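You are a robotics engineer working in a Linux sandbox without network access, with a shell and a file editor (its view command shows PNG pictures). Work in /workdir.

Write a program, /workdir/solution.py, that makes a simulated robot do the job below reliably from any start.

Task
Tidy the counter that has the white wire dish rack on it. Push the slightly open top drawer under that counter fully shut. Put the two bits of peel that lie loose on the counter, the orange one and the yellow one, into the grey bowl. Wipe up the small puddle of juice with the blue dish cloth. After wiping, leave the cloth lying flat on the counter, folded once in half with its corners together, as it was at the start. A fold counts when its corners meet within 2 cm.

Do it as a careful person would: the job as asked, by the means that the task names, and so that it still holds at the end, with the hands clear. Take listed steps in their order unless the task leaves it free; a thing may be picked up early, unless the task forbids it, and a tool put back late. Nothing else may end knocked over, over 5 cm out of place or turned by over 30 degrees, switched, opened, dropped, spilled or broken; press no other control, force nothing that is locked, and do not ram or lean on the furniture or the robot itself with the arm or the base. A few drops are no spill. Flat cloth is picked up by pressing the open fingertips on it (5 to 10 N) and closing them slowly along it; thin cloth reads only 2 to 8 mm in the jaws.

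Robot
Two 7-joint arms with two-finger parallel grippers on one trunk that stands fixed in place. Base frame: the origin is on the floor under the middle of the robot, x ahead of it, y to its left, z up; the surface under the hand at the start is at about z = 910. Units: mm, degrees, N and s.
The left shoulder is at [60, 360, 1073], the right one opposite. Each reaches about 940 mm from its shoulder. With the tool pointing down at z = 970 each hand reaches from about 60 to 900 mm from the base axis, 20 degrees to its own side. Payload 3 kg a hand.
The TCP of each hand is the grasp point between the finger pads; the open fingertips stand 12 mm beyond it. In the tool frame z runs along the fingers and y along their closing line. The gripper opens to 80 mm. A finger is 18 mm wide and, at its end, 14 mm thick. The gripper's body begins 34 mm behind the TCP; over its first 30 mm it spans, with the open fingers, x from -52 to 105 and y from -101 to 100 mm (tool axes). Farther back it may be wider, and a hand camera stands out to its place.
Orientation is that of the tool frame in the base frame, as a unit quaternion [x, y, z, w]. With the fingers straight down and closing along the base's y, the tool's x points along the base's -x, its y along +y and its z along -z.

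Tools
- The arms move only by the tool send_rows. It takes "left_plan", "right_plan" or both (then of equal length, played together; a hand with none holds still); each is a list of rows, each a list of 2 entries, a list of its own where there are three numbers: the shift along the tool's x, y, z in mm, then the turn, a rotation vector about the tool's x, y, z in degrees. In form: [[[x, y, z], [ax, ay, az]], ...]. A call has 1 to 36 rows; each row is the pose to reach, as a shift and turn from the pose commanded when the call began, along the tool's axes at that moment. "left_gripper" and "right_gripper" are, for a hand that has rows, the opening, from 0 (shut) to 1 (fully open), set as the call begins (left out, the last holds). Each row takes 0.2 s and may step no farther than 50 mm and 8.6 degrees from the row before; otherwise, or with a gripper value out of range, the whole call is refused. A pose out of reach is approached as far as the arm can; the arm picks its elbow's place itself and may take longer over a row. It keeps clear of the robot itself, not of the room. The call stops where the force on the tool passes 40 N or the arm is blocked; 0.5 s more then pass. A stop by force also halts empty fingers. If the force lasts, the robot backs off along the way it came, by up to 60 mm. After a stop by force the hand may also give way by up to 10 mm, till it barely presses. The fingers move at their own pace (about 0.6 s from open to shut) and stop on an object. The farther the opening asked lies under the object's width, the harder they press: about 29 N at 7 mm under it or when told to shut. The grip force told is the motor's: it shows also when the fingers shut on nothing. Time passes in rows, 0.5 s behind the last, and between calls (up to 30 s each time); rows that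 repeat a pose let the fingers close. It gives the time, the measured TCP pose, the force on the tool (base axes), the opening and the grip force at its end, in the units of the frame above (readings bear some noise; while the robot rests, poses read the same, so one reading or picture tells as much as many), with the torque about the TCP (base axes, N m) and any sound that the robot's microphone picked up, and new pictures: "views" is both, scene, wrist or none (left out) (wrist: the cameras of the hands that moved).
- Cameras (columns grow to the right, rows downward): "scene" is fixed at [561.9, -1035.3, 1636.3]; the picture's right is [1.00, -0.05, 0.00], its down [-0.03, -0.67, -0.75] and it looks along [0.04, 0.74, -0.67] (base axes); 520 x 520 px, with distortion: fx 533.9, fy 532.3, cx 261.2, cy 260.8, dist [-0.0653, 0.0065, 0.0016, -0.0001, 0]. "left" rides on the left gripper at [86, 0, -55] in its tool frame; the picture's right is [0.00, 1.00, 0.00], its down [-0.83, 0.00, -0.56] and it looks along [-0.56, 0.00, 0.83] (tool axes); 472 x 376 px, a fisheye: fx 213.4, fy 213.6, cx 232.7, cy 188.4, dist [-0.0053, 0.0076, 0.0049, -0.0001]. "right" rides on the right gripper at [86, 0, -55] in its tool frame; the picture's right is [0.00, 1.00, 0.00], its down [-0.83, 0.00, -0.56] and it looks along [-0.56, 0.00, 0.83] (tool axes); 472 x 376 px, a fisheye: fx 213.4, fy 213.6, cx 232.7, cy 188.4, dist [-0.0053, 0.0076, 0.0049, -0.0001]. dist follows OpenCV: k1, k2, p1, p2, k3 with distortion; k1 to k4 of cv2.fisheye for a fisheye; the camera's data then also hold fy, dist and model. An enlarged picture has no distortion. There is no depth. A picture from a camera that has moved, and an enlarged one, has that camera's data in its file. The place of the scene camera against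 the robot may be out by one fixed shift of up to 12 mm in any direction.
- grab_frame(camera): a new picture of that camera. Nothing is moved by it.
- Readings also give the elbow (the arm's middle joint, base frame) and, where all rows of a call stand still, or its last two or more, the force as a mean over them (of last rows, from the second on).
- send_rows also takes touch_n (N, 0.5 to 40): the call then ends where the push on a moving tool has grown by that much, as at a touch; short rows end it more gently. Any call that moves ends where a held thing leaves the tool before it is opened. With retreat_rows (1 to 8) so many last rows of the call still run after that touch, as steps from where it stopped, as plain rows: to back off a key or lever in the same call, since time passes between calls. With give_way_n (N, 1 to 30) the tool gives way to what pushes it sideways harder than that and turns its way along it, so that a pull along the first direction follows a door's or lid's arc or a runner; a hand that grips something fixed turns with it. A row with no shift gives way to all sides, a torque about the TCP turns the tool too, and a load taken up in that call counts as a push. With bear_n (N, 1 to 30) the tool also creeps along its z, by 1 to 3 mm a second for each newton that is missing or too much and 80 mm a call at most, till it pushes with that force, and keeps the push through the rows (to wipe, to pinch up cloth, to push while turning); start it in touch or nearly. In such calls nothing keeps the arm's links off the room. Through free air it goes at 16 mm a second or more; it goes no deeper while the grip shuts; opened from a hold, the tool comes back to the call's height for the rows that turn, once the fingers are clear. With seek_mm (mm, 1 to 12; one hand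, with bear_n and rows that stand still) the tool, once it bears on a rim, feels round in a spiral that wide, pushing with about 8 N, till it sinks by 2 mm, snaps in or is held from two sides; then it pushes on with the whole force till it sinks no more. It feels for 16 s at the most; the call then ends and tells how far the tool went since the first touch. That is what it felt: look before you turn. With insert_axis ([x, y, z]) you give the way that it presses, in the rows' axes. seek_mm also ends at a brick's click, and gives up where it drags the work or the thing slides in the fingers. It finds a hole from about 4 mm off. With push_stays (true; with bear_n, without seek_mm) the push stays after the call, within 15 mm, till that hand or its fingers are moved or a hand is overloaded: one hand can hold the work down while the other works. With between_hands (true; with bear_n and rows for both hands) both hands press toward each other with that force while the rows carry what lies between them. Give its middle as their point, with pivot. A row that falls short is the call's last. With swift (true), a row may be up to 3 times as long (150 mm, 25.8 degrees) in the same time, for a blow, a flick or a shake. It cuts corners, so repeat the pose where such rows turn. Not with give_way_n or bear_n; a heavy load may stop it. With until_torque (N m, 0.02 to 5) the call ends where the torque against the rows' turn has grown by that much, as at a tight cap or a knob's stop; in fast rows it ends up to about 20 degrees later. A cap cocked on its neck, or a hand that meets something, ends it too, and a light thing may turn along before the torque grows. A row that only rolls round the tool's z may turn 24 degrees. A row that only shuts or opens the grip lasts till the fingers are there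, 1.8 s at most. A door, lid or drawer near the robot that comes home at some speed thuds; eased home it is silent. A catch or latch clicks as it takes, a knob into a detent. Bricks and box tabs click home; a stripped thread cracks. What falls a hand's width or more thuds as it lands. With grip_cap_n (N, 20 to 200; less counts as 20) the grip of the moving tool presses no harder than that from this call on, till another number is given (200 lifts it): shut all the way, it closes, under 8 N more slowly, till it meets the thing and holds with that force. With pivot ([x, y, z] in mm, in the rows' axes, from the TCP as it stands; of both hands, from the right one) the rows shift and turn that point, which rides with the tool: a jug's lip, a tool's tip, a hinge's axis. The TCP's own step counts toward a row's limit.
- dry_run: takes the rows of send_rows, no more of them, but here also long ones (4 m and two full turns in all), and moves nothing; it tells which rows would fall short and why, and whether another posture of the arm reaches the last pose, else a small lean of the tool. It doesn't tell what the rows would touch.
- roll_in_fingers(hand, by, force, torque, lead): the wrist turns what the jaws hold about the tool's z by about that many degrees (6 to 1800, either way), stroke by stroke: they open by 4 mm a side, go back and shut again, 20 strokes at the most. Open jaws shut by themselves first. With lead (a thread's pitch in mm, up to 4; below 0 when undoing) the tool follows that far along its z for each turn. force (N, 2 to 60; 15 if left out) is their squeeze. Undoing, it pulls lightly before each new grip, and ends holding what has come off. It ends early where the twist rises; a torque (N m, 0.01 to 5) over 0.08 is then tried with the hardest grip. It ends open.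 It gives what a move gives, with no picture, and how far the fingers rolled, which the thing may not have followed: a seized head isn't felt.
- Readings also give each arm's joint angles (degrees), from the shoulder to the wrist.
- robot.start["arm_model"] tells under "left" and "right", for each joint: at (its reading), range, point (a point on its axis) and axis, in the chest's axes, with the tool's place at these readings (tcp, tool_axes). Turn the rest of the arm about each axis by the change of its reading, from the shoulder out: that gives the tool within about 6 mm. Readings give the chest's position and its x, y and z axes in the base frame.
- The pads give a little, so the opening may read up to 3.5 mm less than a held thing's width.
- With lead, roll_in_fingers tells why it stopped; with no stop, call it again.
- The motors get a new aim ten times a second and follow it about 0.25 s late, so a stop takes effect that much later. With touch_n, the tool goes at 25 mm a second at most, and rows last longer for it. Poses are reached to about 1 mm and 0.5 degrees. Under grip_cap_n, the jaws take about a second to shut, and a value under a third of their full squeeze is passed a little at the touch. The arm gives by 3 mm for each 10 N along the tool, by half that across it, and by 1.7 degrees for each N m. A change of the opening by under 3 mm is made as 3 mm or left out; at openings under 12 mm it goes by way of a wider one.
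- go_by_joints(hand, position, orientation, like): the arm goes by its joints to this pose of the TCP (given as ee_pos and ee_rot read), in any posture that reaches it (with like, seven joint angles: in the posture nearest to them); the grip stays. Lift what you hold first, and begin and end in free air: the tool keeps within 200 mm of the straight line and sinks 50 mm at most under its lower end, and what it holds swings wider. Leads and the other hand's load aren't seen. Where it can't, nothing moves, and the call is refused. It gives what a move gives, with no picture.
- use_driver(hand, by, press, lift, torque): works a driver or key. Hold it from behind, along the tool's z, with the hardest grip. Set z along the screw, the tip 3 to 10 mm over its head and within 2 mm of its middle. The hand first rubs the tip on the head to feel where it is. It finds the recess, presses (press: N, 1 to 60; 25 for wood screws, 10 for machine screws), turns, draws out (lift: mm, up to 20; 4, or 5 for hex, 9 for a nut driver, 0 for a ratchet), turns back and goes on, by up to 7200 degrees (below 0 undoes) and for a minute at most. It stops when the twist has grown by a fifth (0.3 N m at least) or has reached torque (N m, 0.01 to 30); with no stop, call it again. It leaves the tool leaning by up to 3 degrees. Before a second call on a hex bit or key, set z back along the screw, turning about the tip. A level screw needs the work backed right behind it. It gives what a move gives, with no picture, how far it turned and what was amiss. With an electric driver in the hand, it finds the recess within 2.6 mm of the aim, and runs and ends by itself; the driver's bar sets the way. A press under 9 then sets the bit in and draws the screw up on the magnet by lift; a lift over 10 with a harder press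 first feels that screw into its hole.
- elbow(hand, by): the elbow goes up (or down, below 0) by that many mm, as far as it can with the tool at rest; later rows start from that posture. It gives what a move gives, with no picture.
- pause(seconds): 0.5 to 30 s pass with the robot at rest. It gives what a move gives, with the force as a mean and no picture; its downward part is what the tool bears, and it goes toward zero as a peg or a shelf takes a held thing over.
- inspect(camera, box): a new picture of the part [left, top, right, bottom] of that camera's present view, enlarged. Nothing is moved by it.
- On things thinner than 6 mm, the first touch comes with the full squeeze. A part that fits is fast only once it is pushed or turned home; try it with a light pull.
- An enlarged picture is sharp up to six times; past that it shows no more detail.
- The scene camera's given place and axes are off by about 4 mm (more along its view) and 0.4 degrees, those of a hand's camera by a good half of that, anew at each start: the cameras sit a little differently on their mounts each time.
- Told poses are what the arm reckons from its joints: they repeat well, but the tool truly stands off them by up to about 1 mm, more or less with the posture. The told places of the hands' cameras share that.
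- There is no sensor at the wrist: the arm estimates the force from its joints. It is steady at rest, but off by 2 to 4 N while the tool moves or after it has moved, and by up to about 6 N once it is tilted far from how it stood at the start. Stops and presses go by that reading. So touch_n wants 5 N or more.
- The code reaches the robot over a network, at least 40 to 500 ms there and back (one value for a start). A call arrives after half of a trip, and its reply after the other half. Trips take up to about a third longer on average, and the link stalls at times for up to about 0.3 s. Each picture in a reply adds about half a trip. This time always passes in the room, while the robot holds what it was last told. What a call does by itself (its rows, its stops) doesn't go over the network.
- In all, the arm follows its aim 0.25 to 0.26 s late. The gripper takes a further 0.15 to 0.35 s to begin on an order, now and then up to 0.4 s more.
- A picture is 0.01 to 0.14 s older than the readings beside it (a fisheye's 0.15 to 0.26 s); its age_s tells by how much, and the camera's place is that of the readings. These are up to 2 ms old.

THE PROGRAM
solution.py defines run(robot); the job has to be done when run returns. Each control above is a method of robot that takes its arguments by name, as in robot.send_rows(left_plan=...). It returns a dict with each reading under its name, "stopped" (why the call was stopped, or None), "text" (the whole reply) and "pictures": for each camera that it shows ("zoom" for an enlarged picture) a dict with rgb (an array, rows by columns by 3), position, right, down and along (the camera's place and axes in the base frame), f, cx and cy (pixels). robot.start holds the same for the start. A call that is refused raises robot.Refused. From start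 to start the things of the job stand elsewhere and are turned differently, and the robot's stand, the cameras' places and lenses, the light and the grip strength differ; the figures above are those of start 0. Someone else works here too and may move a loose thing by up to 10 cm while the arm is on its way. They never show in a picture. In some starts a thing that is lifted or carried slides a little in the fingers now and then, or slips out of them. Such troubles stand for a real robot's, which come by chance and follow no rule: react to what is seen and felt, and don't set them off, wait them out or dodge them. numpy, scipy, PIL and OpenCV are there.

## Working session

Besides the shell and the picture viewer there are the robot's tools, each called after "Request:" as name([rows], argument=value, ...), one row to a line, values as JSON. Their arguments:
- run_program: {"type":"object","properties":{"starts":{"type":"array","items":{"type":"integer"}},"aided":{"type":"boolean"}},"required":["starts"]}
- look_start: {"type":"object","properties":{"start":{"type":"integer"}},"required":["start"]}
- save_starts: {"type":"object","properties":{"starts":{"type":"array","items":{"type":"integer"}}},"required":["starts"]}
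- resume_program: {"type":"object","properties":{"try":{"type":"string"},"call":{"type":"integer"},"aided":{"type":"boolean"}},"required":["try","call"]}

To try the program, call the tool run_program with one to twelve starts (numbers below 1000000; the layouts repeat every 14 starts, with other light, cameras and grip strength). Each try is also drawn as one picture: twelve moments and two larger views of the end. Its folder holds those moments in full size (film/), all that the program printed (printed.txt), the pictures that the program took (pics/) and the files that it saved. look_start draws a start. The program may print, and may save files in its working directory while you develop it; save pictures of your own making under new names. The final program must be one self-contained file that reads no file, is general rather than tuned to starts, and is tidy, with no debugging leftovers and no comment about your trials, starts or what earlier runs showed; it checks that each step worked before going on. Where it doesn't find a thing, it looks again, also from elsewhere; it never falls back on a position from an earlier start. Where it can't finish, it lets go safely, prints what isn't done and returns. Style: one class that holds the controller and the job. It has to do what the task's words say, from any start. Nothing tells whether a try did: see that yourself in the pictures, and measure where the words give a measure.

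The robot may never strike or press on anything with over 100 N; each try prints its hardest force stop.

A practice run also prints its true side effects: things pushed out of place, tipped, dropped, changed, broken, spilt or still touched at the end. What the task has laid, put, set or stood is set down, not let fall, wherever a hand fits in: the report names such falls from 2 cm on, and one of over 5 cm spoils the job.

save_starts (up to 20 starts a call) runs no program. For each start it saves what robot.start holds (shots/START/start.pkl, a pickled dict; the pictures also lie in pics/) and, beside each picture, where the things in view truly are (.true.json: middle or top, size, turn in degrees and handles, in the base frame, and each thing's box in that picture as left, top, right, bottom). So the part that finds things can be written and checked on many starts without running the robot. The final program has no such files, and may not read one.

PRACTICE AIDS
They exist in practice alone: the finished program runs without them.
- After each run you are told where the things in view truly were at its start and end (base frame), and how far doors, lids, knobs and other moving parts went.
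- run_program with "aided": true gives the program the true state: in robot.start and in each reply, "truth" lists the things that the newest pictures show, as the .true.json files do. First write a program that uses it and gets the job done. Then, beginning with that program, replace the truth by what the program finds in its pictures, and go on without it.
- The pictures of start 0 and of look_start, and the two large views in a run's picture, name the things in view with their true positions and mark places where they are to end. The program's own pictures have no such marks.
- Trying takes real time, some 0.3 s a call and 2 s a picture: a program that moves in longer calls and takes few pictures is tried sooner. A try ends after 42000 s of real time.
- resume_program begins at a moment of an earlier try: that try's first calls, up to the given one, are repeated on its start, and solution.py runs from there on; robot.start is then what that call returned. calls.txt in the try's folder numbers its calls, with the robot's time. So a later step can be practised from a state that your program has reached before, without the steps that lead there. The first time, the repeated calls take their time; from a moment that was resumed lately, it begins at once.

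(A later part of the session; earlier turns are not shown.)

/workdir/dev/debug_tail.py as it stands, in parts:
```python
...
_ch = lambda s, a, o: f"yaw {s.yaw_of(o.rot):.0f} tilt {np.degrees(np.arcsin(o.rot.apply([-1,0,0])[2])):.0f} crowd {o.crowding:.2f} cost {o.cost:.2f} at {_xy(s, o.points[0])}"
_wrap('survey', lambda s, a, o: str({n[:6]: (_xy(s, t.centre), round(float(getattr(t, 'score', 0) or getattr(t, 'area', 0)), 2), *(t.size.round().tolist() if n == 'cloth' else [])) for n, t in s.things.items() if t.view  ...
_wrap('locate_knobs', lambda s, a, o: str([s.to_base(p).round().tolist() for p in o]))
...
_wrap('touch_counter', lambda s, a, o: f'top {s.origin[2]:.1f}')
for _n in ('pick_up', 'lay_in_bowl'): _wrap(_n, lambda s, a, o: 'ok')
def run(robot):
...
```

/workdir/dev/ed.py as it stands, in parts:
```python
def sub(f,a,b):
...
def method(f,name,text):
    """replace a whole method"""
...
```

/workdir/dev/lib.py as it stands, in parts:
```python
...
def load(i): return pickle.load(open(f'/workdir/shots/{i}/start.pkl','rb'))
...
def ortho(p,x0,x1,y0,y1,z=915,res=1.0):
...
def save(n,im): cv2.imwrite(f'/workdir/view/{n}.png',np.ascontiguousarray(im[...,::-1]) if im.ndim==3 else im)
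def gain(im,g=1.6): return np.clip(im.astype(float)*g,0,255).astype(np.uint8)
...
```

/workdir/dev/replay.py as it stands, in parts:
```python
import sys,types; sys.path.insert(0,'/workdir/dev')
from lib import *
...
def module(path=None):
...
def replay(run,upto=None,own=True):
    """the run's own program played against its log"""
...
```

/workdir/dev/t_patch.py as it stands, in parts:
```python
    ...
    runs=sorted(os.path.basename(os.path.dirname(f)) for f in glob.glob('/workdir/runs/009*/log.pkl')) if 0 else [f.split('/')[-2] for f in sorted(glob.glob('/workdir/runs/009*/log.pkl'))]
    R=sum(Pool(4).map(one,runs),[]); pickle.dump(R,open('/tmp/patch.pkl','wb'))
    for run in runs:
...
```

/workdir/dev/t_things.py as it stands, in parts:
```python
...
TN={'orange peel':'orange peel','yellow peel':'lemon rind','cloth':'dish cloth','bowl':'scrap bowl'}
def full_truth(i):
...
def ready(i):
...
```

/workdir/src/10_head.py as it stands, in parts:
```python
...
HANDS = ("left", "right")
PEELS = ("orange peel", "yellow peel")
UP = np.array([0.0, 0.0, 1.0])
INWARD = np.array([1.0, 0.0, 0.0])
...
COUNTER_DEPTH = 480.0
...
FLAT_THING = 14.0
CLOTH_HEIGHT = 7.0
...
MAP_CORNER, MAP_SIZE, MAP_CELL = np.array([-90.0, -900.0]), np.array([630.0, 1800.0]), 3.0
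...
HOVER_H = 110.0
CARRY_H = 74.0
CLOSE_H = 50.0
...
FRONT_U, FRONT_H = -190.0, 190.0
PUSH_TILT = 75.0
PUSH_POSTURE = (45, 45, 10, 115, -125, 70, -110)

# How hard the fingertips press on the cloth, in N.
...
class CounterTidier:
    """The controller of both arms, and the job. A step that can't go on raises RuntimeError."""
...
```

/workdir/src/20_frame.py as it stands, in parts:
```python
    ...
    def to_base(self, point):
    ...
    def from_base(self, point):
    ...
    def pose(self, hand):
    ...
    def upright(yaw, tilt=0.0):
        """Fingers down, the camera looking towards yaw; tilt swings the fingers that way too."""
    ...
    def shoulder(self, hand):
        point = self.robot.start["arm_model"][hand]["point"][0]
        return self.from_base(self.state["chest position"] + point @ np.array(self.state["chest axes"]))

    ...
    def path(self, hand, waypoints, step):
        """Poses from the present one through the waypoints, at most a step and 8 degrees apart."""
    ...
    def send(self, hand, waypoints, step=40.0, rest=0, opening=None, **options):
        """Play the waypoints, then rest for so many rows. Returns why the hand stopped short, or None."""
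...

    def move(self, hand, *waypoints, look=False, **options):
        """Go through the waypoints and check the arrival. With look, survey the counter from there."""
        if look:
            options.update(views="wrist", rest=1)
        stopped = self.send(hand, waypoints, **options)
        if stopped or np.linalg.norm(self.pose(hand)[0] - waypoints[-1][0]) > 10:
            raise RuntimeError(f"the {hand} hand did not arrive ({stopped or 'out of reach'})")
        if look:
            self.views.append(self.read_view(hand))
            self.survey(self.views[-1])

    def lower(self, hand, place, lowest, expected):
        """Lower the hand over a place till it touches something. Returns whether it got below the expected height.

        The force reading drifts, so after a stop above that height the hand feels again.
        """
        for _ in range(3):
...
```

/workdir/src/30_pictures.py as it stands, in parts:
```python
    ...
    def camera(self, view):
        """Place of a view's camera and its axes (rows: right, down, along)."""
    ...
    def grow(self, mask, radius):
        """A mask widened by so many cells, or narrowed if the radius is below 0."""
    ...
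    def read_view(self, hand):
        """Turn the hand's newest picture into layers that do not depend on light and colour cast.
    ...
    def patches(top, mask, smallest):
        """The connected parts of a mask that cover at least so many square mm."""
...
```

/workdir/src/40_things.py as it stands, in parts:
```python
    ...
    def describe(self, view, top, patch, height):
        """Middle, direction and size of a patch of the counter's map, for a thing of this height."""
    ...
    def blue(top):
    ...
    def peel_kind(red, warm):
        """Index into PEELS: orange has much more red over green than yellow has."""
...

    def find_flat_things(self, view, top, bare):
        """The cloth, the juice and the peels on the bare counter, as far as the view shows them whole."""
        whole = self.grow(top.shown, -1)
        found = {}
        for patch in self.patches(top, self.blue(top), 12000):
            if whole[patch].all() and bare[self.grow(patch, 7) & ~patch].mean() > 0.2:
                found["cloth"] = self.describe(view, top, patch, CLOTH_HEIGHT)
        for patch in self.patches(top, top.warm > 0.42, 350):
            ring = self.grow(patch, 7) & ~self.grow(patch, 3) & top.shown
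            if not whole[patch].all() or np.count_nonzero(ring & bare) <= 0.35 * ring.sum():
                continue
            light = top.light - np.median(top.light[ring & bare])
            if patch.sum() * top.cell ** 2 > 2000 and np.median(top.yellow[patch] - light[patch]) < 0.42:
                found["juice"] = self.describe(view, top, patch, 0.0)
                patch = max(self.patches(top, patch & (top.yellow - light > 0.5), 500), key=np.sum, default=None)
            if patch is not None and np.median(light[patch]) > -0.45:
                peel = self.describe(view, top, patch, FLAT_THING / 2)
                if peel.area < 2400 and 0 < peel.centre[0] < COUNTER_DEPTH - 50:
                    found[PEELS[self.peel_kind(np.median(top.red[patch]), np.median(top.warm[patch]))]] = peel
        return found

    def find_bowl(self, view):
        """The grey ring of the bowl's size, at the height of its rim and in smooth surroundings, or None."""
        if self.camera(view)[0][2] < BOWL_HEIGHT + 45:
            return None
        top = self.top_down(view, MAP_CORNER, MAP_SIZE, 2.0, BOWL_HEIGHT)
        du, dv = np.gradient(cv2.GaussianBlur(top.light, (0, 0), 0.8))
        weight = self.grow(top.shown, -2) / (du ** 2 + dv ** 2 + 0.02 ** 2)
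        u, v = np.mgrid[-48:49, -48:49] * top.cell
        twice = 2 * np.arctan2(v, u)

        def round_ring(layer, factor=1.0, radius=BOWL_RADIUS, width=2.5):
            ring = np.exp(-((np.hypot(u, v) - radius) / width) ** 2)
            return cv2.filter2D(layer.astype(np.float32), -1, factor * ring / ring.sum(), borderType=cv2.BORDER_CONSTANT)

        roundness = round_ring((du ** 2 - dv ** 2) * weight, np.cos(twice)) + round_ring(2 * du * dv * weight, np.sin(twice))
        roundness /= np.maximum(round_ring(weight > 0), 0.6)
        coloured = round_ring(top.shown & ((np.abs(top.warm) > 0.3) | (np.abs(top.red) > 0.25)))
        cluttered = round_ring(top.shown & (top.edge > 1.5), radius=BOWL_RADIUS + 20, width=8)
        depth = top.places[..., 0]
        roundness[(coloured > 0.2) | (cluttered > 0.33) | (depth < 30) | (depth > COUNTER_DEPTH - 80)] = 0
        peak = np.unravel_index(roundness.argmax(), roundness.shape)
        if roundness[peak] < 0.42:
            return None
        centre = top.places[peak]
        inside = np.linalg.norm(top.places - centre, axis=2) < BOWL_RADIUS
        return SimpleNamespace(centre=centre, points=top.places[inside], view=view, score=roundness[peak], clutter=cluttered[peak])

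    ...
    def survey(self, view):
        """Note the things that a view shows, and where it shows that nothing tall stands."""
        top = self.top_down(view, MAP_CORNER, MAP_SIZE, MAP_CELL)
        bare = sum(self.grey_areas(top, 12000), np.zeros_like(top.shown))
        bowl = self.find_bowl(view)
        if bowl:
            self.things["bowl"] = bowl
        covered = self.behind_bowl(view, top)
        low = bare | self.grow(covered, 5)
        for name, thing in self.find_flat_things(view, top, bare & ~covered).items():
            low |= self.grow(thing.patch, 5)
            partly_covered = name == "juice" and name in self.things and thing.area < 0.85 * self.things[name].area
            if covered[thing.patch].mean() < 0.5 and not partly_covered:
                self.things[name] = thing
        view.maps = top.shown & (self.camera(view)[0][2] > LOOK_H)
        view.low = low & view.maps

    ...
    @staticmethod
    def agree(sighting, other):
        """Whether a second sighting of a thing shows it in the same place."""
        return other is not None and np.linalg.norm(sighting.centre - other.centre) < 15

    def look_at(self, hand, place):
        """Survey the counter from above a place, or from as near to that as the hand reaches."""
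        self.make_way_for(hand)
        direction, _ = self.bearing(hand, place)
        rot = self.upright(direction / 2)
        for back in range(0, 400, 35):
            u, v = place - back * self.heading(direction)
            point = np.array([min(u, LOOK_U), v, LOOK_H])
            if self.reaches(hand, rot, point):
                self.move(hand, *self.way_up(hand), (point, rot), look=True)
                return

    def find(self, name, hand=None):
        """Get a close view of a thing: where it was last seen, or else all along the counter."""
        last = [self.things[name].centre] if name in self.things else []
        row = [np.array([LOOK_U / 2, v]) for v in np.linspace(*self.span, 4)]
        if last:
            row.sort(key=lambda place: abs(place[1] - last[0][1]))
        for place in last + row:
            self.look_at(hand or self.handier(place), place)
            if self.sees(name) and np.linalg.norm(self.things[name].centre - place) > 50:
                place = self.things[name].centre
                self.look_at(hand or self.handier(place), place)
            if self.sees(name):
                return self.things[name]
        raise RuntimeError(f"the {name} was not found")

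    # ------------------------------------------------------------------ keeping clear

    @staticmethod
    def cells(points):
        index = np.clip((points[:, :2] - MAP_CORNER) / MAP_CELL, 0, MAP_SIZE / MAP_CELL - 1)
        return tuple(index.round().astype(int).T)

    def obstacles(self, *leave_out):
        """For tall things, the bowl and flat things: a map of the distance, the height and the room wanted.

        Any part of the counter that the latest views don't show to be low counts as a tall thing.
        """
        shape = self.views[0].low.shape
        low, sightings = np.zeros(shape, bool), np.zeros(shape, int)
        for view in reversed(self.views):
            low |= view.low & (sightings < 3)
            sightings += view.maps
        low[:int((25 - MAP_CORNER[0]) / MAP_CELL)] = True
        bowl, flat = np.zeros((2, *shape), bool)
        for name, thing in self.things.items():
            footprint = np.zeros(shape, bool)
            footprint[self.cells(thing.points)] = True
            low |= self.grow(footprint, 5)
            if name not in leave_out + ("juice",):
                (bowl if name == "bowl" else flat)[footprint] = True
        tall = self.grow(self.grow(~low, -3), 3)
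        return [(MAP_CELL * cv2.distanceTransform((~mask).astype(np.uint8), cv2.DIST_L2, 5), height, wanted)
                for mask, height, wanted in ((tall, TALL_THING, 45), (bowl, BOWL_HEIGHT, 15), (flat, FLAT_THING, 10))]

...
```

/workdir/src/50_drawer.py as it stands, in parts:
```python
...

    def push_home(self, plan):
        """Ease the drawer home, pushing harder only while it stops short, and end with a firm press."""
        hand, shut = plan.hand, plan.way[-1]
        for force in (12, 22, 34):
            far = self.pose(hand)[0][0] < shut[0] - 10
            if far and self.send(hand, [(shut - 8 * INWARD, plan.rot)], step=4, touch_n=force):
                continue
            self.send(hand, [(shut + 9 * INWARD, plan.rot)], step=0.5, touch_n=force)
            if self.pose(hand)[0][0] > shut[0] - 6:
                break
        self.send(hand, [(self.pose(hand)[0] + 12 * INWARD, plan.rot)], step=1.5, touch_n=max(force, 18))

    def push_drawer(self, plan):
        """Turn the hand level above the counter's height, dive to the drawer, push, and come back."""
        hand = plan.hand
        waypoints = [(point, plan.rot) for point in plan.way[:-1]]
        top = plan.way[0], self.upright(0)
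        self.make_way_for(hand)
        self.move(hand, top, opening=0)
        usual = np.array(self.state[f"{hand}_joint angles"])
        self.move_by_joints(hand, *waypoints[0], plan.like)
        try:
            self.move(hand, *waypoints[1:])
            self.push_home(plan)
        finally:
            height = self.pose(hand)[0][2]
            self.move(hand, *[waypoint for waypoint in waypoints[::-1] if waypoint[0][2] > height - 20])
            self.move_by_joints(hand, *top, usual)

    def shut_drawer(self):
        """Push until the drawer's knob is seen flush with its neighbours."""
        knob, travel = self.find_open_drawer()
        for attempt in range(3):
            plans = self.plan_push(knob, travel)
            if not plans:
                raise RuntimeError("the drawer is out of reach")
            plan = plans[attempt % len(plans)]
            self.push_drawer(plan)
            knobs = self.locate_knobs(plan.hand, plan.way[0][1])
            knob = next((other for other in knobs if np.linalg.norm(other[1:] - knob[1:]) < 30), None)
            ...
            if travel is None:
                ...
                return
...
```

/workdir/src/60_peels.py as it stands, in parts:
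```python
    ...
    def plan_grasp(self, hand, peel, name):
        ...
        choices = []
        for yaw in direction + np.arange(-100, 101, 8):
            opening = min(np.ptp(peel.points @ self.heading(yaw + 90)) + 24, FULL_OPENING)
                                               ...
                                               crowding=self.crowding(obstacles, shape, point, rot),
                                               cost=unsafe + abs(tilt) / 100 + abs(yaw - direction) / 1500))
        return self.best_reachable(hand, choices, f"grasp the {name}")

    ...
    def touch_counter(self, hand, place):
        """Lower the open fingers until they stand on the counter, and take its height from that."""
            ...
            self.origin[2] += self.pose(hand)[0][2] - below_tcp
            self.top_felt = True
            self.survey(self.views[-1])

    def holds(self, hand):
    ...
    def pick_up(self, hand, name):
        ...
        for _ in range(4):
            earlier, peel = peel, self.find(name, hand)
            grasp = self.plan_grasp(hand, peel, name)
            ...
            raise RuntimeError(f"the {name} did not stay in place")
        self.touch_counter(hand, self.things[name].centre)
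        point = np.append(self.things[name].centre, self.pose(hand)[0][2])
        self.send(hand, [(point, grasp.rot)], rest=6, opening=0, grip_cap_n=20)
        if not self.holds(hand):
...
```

View /workdir/view/o.png

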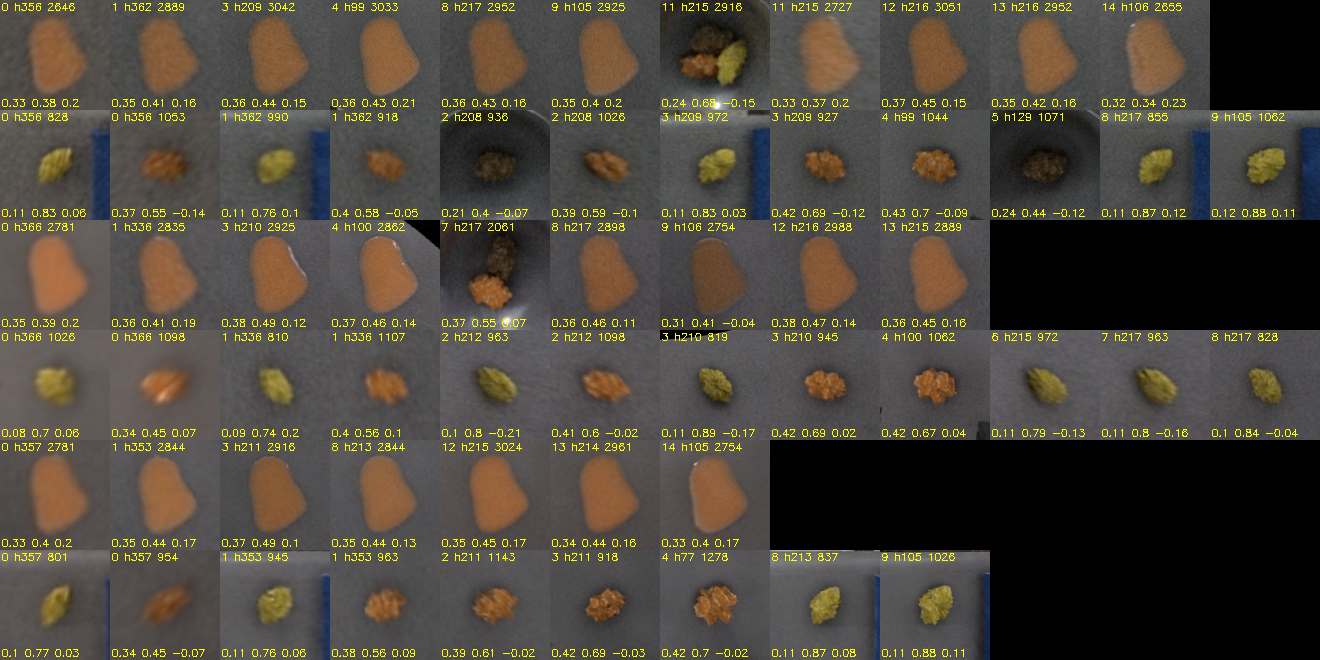

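```bash
cd /workdir && cat > /tmp/c.py <<'E'
import sys,re,io,contextlib,warnings; sys.path.insert(0,'/workdir/dev'); warnings.simplefilter('ignore')
from replay import *
R=pickle.load(open('/tmp/patch.pkl','rb'))
TR={'009_start102':((732,-257,-112),(722,-197,-20),(868,-322)),'009_start104':((419,-494,-93),(276,-725,79),(216,-820)),'009_start105':((773,-384,153),(794,-216,-111),(701,-510)),'009_start106':((642,-2,154),(871,-318,-58),(675,-344)),'009_start100':((721,-196,74),(635,-41,145),(694,-440)),'009_start101':((765,-215,-97),(666,-194,52),(678,-458)),'009_start110':((769,-195,-61),(629,-4,156),(694,-422))}
for run,(o,y,b) in TR.items():
    r=[x for x in R if x[0]==run and np.hypot(x[3]-b[0],x[4]-b[1])>60]
    d=lambda s:[f'{x[7]-x[8]/2:.2f}'[1:]+('f' if x[2]>300 else '') for x in s]
    print(run,'juice',*d([x for x in r if x[5]>1700]),'| or',*d([x for x in r if x[5]<=1700 and x[6]>.25*(x[6]+x[7])]))
for run,(o,y,b) in TR.items():
    with contextlib.redirect_stdout(io.StringIO()): m,c=replay(run)
    print(run,'bowl err',end=' ')
    for view in c.views[2:]:
        c.things={}; c.survey(view)
        if 'bowl' in c.things: print((c.to_base([*c.things['bowl'].centre,0])[:2]-b).round().astype(int).tolist(),end='')
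    print()
    for name,t in (('orange peel',o),('yellow peel',y)):
        print('   ',name[:2],end=' ')
        for view in c.views[2:]:
            c.things={}; c.survey(view)
            p=c.things.get(name)
            if p is None: continue
            eye,ax=c.camera(view); tc=c.from_base([*t[:2],922])[:2]
            if np.linalg.norm(p.centre-tc)>20 or np.linalg.norm(tc-eye[:2])>130: continue
            g=ax[2,:2]/np.linalg.norm(ax[2,:2]); e=p.centre-tc
            da=(p.angle+c.frame.as_euler('xyz',degrees=True)[2]-t[2]+90)%180-90
            print(f'h{eye[2]:.0f} gaze {e@g:+.1f} side {e@[-g[1],g[0]]:+.1f} ang {da:+.0f} {p.size.round()}',end=' | ')
        print()
E
python3 /tmp/c.py
```

```text
009_start102 juice .30f .33f .38 .38 .38 .36 .39 .38 .40 .39 .35 .33 .28 | or .55f .64f .79 .73 .74
009_start104 juice .23f .34f .33 .21 .36 .36 .23 | or .55f .69f .80 .81
009_start105 juice .32f .38 .42 .41 .38 .36 | or .44f .49f .59 .67 .79
009_start106 juice .32f .33f .32 .37 .30 .28 .28 .37 .29 .37 .34 .24 | or .70f .62f .75 .82
009_start100 juice .28f .33f .36 .33 .35 .30 .27 .38 .34 .23 | or .62f .60f .64 .75 .74
009_start101 juice .29f .31f .43 .39 .41 .43 .40 .37 | or .42f .51f .61 .68 .65
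009_start110 juice .30f .35f .44 .38 .36 .36 .32 | or .48f .52f .62 .70 .71
009_start102 bowl err [-4, -2][-4, 2][4, 0][-8, -2][-8, -2][-4, 4][-2, -2][-10, 4][0, -2][-4, 0][-54, 78][2, 4][-34, 96]
    or h211 gaze -3.0 side -3.5 ang -3 [39. 26.] | h210 gaze -4.0 side -0.9 ang -4 [39. 26.] | h100 gaze -6.6 side -1.4 ang -3 [37. 28.] | 
    ye h210 gaze -4.3 side -3.6 ang -7 [38. 25.] | h100 gaze -3.9 side -5.4 ang -5 [38. 24.] | h216 gaze -3.8 side -3.1 ang -6 [38. 25.] | h106 gaze -7.0 side -0.4 ang -8 [37. 26.] | h216 gaze +17.4 side +9.5 ang +47 [38. 25.] | h82 gaze +17.9 side +2.6 ang +47 [39. 24.] | 
009_start104 bowl err [1, -5][456, 269][-3, 0][1, -5][1, -5][0, -6][-2, -2][1, -5][665, 377]
    or h208 gaze +1.3 side -2.0 ang +1 [38. 28.] | h100 gaze +2.8 side -2.4 ang -4 [41. 31.] | 
    ye h210 gaze +1.4 side -3.2 ang -17 [40. 27.] | h132 gaze +0.9 side -2.0 ang -5 [38. 27.] | h217 gaze +1.7 side -2.6 ang -14 [40. 27.] | h216 gaze +2.0 side -2.8 ang -12 [40. 28.] | h215 gaze +1.6 side -2.4 ang -4 [41. 28.] | h106 gaze +2.0 side -2.9 ang -6 [41. 26.] | 
009_start105 bowl err [4, 2][1, 6][6, -4][2, 2][4, 2][8, 0][4, 2]
    or h209 gaze -0.2 side +3.9 ang +0 [39. 26.] | h101 gaze -0.7 side +4.0 ang -8 [40. 29.] | 
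    ye h214 gaze -0.5 side +4.2 ang -11 [37. 24.] | h105 gaze -1.5 side +3.7 ang -8 [38. 28.] | 
009_start106 bowl err [4, 0][274, 225][6, 0][4, 0][4, 0][2, -2][4, -2][4, 0][0, -6][0, -6]
    or h211 gaze +0.0 side -1.8 ang -3 [40. 28.] | h100 gaze -0.1 side -2.3 ang -0 [41. 28.] | 
    ye h81 gaze -1.2 side -0.9 ang -12 [39. 32.] | 
009_start100 bowl err [2, -2][4, -2][4, -2][4, 0][4, 0][264, 464][2, 2][2, 0][248, 214][178, 276][244, 222]
    or h209 gaze +1.3 side +0.7 ang -4 [38. 28.] | h99 gaze -0.1 side -0.5 ang +6 [38. 28.] | 
    ye h217 gaze +0.5 side -0.8 ang -10 [37. 26.] | h105 gaze +0.2 side -0.3 ang -16 [39. 30.] | 
009_start101 bowl err [0, 0][197, 273][4, 0][2, 0][2, 0][0, 2][2, 0][2, 0]
    or h210 gaze -1.8 side -0.9 ang -6 [38. 27.] | h100 gaze -3.1 side -0.7 ang -1 [38. 29.] | 
    ye h210 gaze +0.1 side -1.4 ang -11 [37. 24.] | h217 gaze -1.8 side -0.3 ang -10 [39. 26.] | h106 gaze -2.3 side -0.4 ang -17 [39. 29.] | 
009_start110 bowl err [1, 0][1, 0][5, 0][1, -2][1, -2][3, 0][1, 0][244, 237]
    or h211 gaze -1.0 side -1.9 ang +1 [38. 27.] | h77 gaze -1.5 side -1.1 ang -4 [39. 35.] | 
    ye h213 gaze +0.0 side -2.2 ang -10 [38. 26.] | h105 gaze -1.1 side -2.4 ang -9 [38. 29.] | 
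```

```bash
cd /workdir && cat > /tmp/d.py <<'E'
import sys,re,io,contextlib,warnings; sys.path.insert(0,'/workdir/dev'); warnings.simplefilter('ignore')
from replay import *
B={'009_start102':(868,-322),'009_start104':(216,-820),'009_start105':(701,-510),'009_start106':(675,-344),'009_start100':(694,-440),'009_start101':(678,-458),'009_start110':(694,-422)}
F=[];T=[]
for run,b in B.items():
    with contextlib.redirect_stdout(io.StringIO()): m,c=replay(run)
    for k,view in enumerate(c.views):
        w=c.find_bowl(view)
        if w is None: continue
        p=c.to_base([*w.centre,0]); im=gain(ortho(view.pic,p[0]-85,p[0]+85,p[1]-85,p[1]+85,z=961,res=1.35),1.4)
        cv2.putText(im,f'{run[-3:]} {k} {w.score:.2f} {w.clutter:.2f}',(1,10),0,.35,(255,255,0)); cv2.putText(im,f'd{np.linalg.norm(w.centre-c.camera(view)[0][:2]):.0f} h{c.camera(view)[0][2]:.0f}',(1,122),0,.35,(255,255,0))
        (F if np.linalg.norm(p[:2]-b)>20 else T).append((w.score,im))
print(np.sort([s for s,_ in T]).round(2)); print(np.sort([s for s,_ in F]).round(2))
ims=[i for _,i in F]; ims+=[ims[0]*0]*(-len(ims)%10); ims+=[i for _,i in sorted(T,key=lambda t:t[0])][:20]
save('o',np.vstack([np.hstack(ims[i:i+10]) for i in range(0,len(ims),10)]))
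print(c.robot.start['arm_model']['right']['range'],c.robot.start['arm_model']['left']['range'])
E
python3 /tmp/d.py
```

```text
[0.49 0.5  0.51 0.51 0.52 0.52 0.53 0.59 0.61 0.61 0.62 0.63 0.63 0.64
 0.65 0.65 0.66 0.66 0.68 0.69 0.7  0.71 0.71 0.72 0.72 0.72 0.72 0.72
 0.73 0.73 0.73 0.73 0.74 0.74 0.75 0.75 0.75 0.76 0.76 0.76 0.76 0.77
 0.77 0.77 0.77 0.77 0.77 0.77 0.77 0.79 0.79 0.79 0.79 0.79 0.79 0.79
 0.8  0.8  0.8  0.8  0.8  0.81 0.81 0.81 0.81 0.82 0.84 0.86]
[0.42 0.43 0.44 0.45 0.46 0.48 0.49 0.51 0.51 0.52 0.52]
[[-164.0, 164.0], [-99.0, 99.0], [-164.0, 164.0], [6.0, 174.0], [-164.0, 164.0], [-33.0, 179.0], [-209.0, 119.0]] [[-164.0, 164.0], [-99.0, 99.0], [-164.0, 164.0], [6.0, 174.0], [-164.0, 164.0], [-33.0, 179.0], [-209.0, 119.0]]
```

View /workdir/view/o.png

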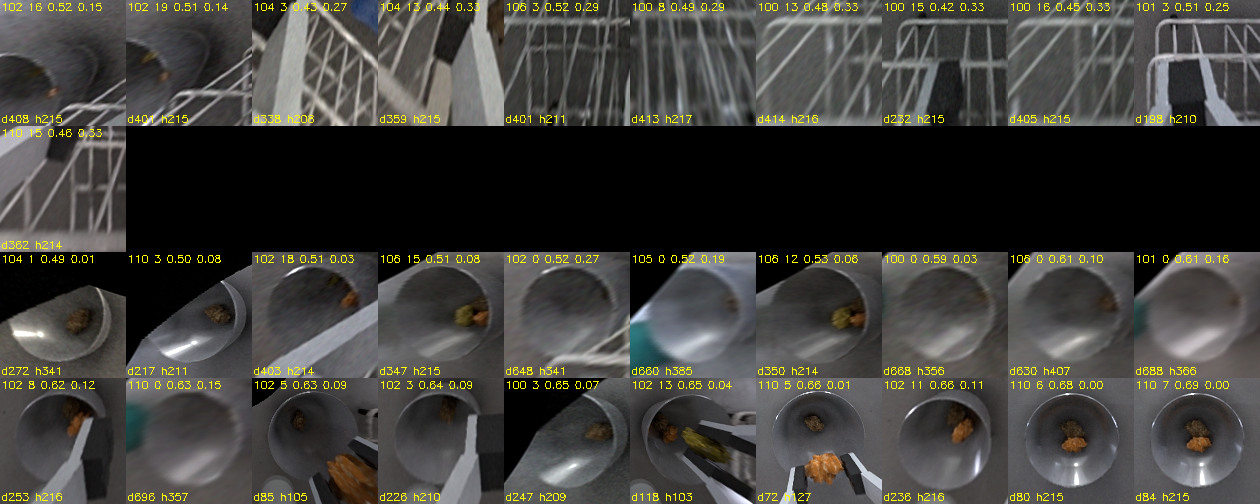

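```bash
cd /workdir && cat dev/ed.py && cat > /tmp/e.py <<'E'
import sys; sys.path.insert(0,'/workdir/dev')
from ed import *
sub('10_head.py','CARRY_H = 74.0','CARRY_H = 68.0')
method('20_frame.py','move','''    def move(self, hand, *waypoints, look=False, **options):
        """Go through the waypoints and check the arrival. With look, survey the counter from there."""
        if look:
            options.update(views="wrist", rest=1)
        for remaining in (waypoints, waypoints[-1:]):
            stopped = self.send(hand, remaining, **options)
            if stopped:
                raise RuntimeError(f"the {hand} hand was stopped: {stopped}")
            if np.linalg.norm(self.pose(hand)[0] - waypoints[-1][0]) < 8:
                break
        else:
            raise RuntimeError(f"the {hand} hand fell short of its aim")
        if look:
            self.views.append(self.read_view(hand))
            self.survey(self.views[-1])
''')
method('40_things.py','find_flat_things','''    def find_flat_things(self, view, top, bare):
        """The cloth, the juice and the peels on the bare counter, as far as the view shows them whole."""
        whole = self.grow(top.shown, -1)
        found = {}
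        for patch in self.patches(top, self.blue(top), 12000):
            if whole[patch].all() and bare[self.grow(patch, 7) & ~patch].mean() > 0.2:
                found["cloth"] = self.describe(view, top, patch, CLOTH_HEIGHT)
        for patch in self.patches(top, top.warm > 0.42, 350):
            ring = self.grow(patch, 7) & ~self.grow(patch, 3) & top.shown
            depth = top.places[patch][:, 0].mean()
            if whole[patch].all() and np.count_nonzero(ring & bare) > 0.35 * ring.sum() and 0 < depth < COUNTER_DEPTH - 50:
                found.update(self.sort_litter(view, top, patch, top.light - np.median(top.light[ring & bare])))
        return found

    def sort_litter(self, view, top, patch, light):
        """What a warm-coloured patch is made of. The juice is larger than a peel, and paler."""
        richness = top.yellow - light / 2
        area = patch.sum() * top.cell ** 2
        found, parts = {}, [patch]
        if area > 1700:
            if np.median(richness[patch]) < 0.5:
                found["juice"] = self.describe(view, top, patch, 0.0)
            kinds = self.peel_kind(top.red, top.warm)
            parts = [part for kind in (0, 1) for part in self.patches(top, patch & (richness > 0.55) & (kinds == kind), 450)]
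        for part in parts:
            peel = self.describe(view, top, part, FLAT_THING / 2)
            core = part & (top.warm >= np.median(top.warm[part]))
            if peel.area < 1700 and np.median(richness[core]) > 0.5 and np.median(light[core]) > -0.45:
                found[PEELS[self.peel_kind(np.median(top.red[core]), np.median(top.warm[core]))]] = peel
        return found
''')
sub('40_things.py',"view=view, score=roundness[peak], clutter=cluttered[peak])","view=view, clear=roundness[peak] > 0.57)")
sub('40_things.py',"        if bowl:\n","        if bowl and (bowl.clear or \"bowl\" not in self.things):\n")
sub('40_things.py','''    def agree(sighting, other):
        """Whether a second sighting of a thing shows it in the same place."""
        return other is not None and np.linalg.norm(sighting.centre - other.centre) < 15
''','''    def agree(sighting, other, tolerance=15):
        """Whether a second sighting of a thing shows it in the same place."""
        return other is not None and np.linalg.norm(sighting.centre - other.centre) < tolerance
''')
sub('40_things.py','''    def look_at(self, hand, place):
''','''    def look_at(self, hand, place, twist=None):
''')
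sub('40_things.py',"rot = self.upright(direction / 2)","rot = self.upright(direction / 2 if twist is None else direction + twist)")
sub('40_things.py','''        raise RuntimeError(f"the {name} was not found")
''','''        raise RuntimeError(f"the {name} was not found")

    def pinpoint(self, name, hand):
        """Find a thing and see it from opposite sides: in the mean, the error of the camera's mount cancels."""
        place = self.find(name, hand).centre
        sightings = []
        for twist in (85, -85):
            self.look_at(hand, place, twist)
            sightings.append(self.things[name])
        first, second = sightings
        if self.agree(first, second, tolerance=24):
            second.centre = (first.centre + second.centre) / 2
        return second
''')
sub('40_things.py',"[(MAP_CELL * cv2.distanceTransform((~mask).astype(np.uint8), cv2.DIST_L2, 5), height, wanted)","[(MAP_CELL * np.minimum(cv2.distanceTransform(np.uint8(~mask), cv2.DIST_L2, 5), 100), height, wanted)")
method('50_drawer.py','push_home','''    def push_home(self, plan, forces):
        """Ease the drawer home till it bears the hand's push, and push harder only where it stops short."""
        hand, shut = plan.hand, plan.way[-1]
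        for force in forces:
            far = self.pose(hand)[0][0] < shut[0] - 30
            if not (far and self.send(hand, [(shut - 25 * INWARD, plan.rot)], step=4, touch_n=force)):
                self.send(hand, [(shut + 16 * INWARD, plan.rot)], step=1.2, touch_n=force)
            if self.pose(hand)[0][0] > shut[0] - 10:
                break
''')
sub('50_drawer.py',"def push_drawer(self, plan):","def push_drawer(self, plan, forces):")
sub('50_drawer.py',"self.push_home(plan)","self.push_home(plan, forces)")
sub('50_drawer.py',"for attempt in range(3):","for attempt in range(len(PUSH_FORCES)):")
sub('50_drawer.py',"self.push_drawer(plan)","self.push_drawer(plan, PUSH_FORCES[attempt:])")
sub('10_head.py',"PUSH_TILT = 75.0\n","PUSH_TILT = 75.0\nPUSH_FORCES = (16, 26, 36)\n")
sub('60_peels.py',"np.arange(-100, 101, 8)","np.arange(-88, 89, 8)")
sub('60_peels.py',"cost=unsafe + abs(tilt) / 100 + abs(yaw - direction) / 1500))","cost=unsafe + abs(tilt) * (0.01 + unsafe / 15)))")
sub('60_peels.py',"            self.top_felt = True\n            self.survey(self.views[-1])\n","            self.top_felt = True\n")
sub('60_peels.py',"earlier, peel = peel, self.find(name, hand)","earlier, peel = peel, self.pinpoint(name, hand)")
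sub('60_peels.py','''        self.touch_counter(hand, self.things[name].centre)
        point = np.append(self.things[name].centre, self.pose(hand)[0][2])
''','''        self.touch_counter(hand, peel.centre)
        point = np.append(peel.centre, self.pose(hand)[0][2])
''')
E
python3 /tmp/e.py; sed -i "s/for _n in ('pick_up', 'lay_in_bowl')/_wrap('pinpoint', lambda s, a, o: f'{s.to_base([*o.centre,0])[:2].round(1)} angle {o.angle:.0f}')\nfor _n in ('pick_up', 'lay_in_bowl')/; s/getattr(t, 'score', 0)/getattr(t, 'clear', 0)/" dev/debug_tail.py; ./build.sh d; grep -n "" src/20_frame.py | tail -3
```

```text
def sub(f,a,b):
    f='/workdir/src/'+f; s=open(f).read(); assert s.count(a)==1,(f,a,s.count(a)); open(f,'w').write(s.replace(a,b))
def method(f,name,text):
    """replace a whole method"""
    import re
    f='/workdir/src/'+f; s=open(f).read()
    m=re.search(r'(    @staticmethod\n)?    def '+name+r'\(.*?(?=\n\n    (?:def |@|# --)|\n\n\ndef |\n?\Z)',s,re.S); assert m,name
    open(f,'w').write(s[:m.start()]+text.strip('\n')+s[m.end():])
1081 solution.py
176:
177:    def make_way_for(self, hand):
178:        self.park("left" if hand == "right" else "right")
```

```bash
cd /workdir && cat > dev/t_views.py <<'E'
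import sys,re,io,contextlib,warnings; sys.path.insert(0,'/workdir/dev'); warnings.simplefilter('ignore')
from replay import *
new=module()
for run in sys.argv[1:]:
    with contextlib.redirect_stdout(io.StringIO()): m,c=replay(run)
    n=new.CounterTidier(c.robot); n.__dict__.update(c.__dict__); n.things={}
    out={}
    for k,view in enumerate(c.views):
        n.survey(view)
        for name,t in n.things.items():
            if t.view is view: out.setdefault(name[:2],[]).append(f"{k}:{','.join(map(str,n.to_base([*t.centre,0])[:2].round().astype(int)))}")
    print(run)
    for k,v in out.items():
        if k!='cl': print('  ',k,*v)
E
python3 dev/t_views.py 009_start100 009_start101 009_start102 009_start105 009_start106 009_start110
cat > /tmp/f.py <<'E'
import sys; sys.path.insert(0,'/workdir/dev')
from t_things import *
for i in sorted(map(int,os.listdir('/workdir/shots'))):
    c=ready(i); T=full_truth(i); o=''
    for n in('orange peel','yellow peel','bowl'):
        t=c.things.get(n)
        o+=' --' if t is None else f"{np.linalg.norm(t.centre-c.from_base(T[TN[n]]['centre'])[:2]):3.0f}" if TN[n] in T else '  ?'
    print(f"{i:2}:{o} {'j' if 'juice' in c.things else '-'}{'c' if 'cloth' in c.things else '-'}",end=' |\n' if i%7==6 else ' | ')
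E
python3 /tmp/f.py
```

```text
009_start100
   bo 0:694,-440 1:696,-440 2:696,-442 3:698,-442 5:698,-442 6:698,-440 7:698,-440 10:696,-438 11:696,-440
   ye 0:635,-41 1:634,-42 3:635,-40 8:636,-42 9:635,-41
   ju 0:730,-101 1:729,-99 3:731,-97 4:730,-100 8:731,-100 9:730,-98 11:731,-97 12:730,-98 13:731,-100 14:731,-99
   or 0:718,-197 1:720,-197 2:721,-199 3:722,-195 4:721,-196
009_start101
   bo 0:682,-458 1:680,-458 2:678,-458 5:682,-458 6:680,-458 7:680,-458 8:678,-456 10:680,-458 11:680,-458
   ye 0:666,-194 1:664,-196 2:666,-200 3:666,-195 6:665,-198 7:665,-198 8:664,-195 9:664,-193
   ju 0:731,-101 1:728,-100 3:729,-100 4:729,-100 8:729,-99 9:727,-99 12:729,-100 13:729,-98
   or 1:762,-217 2:762,-220 3:763,-216 4:762,-215
009_start102
   bo 0:868,-318 1:862,-322 2:864,-324 3:864,-320 5:872,-322 6:860,-324 7:860,-324 8:864,-318 10:866,-324 11:858,-318 13:868,-324 14:864,-322
   ju 0:728,-45 1:724,-53 2:728,-57 3:726,-54 6:729,-56 7:727,-55 8:727,-55 10:729,-56 11:728,-53 14:728,-56 15:730,-45 16:729,-45 17:729,-45
   ye 0:719,-190 1:715,-200 2:719,-203 3:718,-201 4:716,-200 6:720,-203 7:719,-203 8:719,-201 9:718,-203 10:741,-189 11:738,-186 12:737,-187
   or 0:728,-248 1:725,-259 2:729,-261 3:728,-258 4:726,-255
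009_start105
   bo 0:703,-512 1:705,-508 2:705,-508 3:702,-504 5:707,-514 6:703,-508 7:705,-508 10:709,-510 11:705,-508
   ju 0:778,-100 3:781,-97 8:780,-95 9:782,-97 12:781,-96 13:781,-95
   or 0:772,-382 1:772,-382 2:774,-383 3:773,-380 4:777,-384
   ye 0:791,-214 1:793,-214 2:793,-217 3:793,-214 6:792,-219 7:793,-216 8:793,-212 9:794,-212
009_start106
   bo 0:677,-350 1:677,-344 2:679,-344 5:681,-344 6:679,-344 7:679,-344 8:677,-346 10:679,-346 11:679,-344
   or 0:639,-4 1:641,-3 3:643,-4 4:644,-3
   ju 0:728,-52 1:730,-49 2:731,-49 3:731,-50 4:732,-49 6:730,-46 7:731,-46 8:731,-47 11:731,-46 12:728,-50 13:727,-52 14:728,-51
   ye 0:867,-319 1:866,-318 3:866,-316 6:869,-319 7:869,-319 8:870,-320 9:870,-319
009_start110
   bo 0:701,-428 1:695,-422 2:695,-422 5:699,-422 6:695,-424 7:695,-424 10:697,-422 11:695,-422
   ye 0:630,-5 1:628,-9 8:630,-6 9:630,-6
   ju 0:732,-53 1:727,-52 3:730,-51 8:730,-50 12:733,-52 13:732,-52 14:732,-48
   or 0:769,-197 1:765,-199 2:766,-200 3:768,-197 4:768,-197
 0:  5  3 10 jc |  1:  1  2  8 jc |  2:  6  4  3 jc |  3:  2  2  8 jc |  4:  1  1  6 jc |  5:  3  4  7 jc |  6:  4  5  ? jc |
 7:  5  4  9 jc |  8:  3  4  6 jc |  9:  2  1  4 jc | 10:  3  4  8 jc | 11:  2  1  3 jc | 12:  3  6  6 jc | 13:  4  4  7 jc |
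14:  2  2  6 jc | 15:  1  2  7 jc | 16:  4  4  6 jc | 17:  1  1  5 jc | 18:  0  2  3 jc | 19:  2  4  8 jc | 20:  4  6  ? jc |
21:  1  3  4 jc | 22:  5  8  8 jc | 23:  3  4  2 jc | 24:  4  5  7 jc | 25:  5  3  5 jc | 26:  5  5 11 jc | 27:  9  6  7 jc |
28:  3  3  4 jc | 29:  3  3  8 jc | 30:  1  2  4 jc | 31:  3  3  5 jc | 32:  2  2  7 jc | 33:  1  1  6 jc | 34:  3  4  ? jc |
35:  3  2  8 jc | 36:  8  6  8 j- | 37:  5  5 12 jc | 38:  2  2  6 jc | 39:  5  4 10 jc | 40:  4  5  8 jc | 41:  4  1  5 jc |
42:  2  3  3 jc | 43:  1  1  6 jc | 44:  2  2  7 jc | 45:  4  3  8 jc | 46:  7  8  4 jc | 47:  2  2  8 jc | 48:  2  6 -- jc |
49:  8  6 14 jc | 50:  2  5  7 jc | 53:  6  3 13 jc | 62:  3  4  ? jc |
76:  4  6  ? jc |
```

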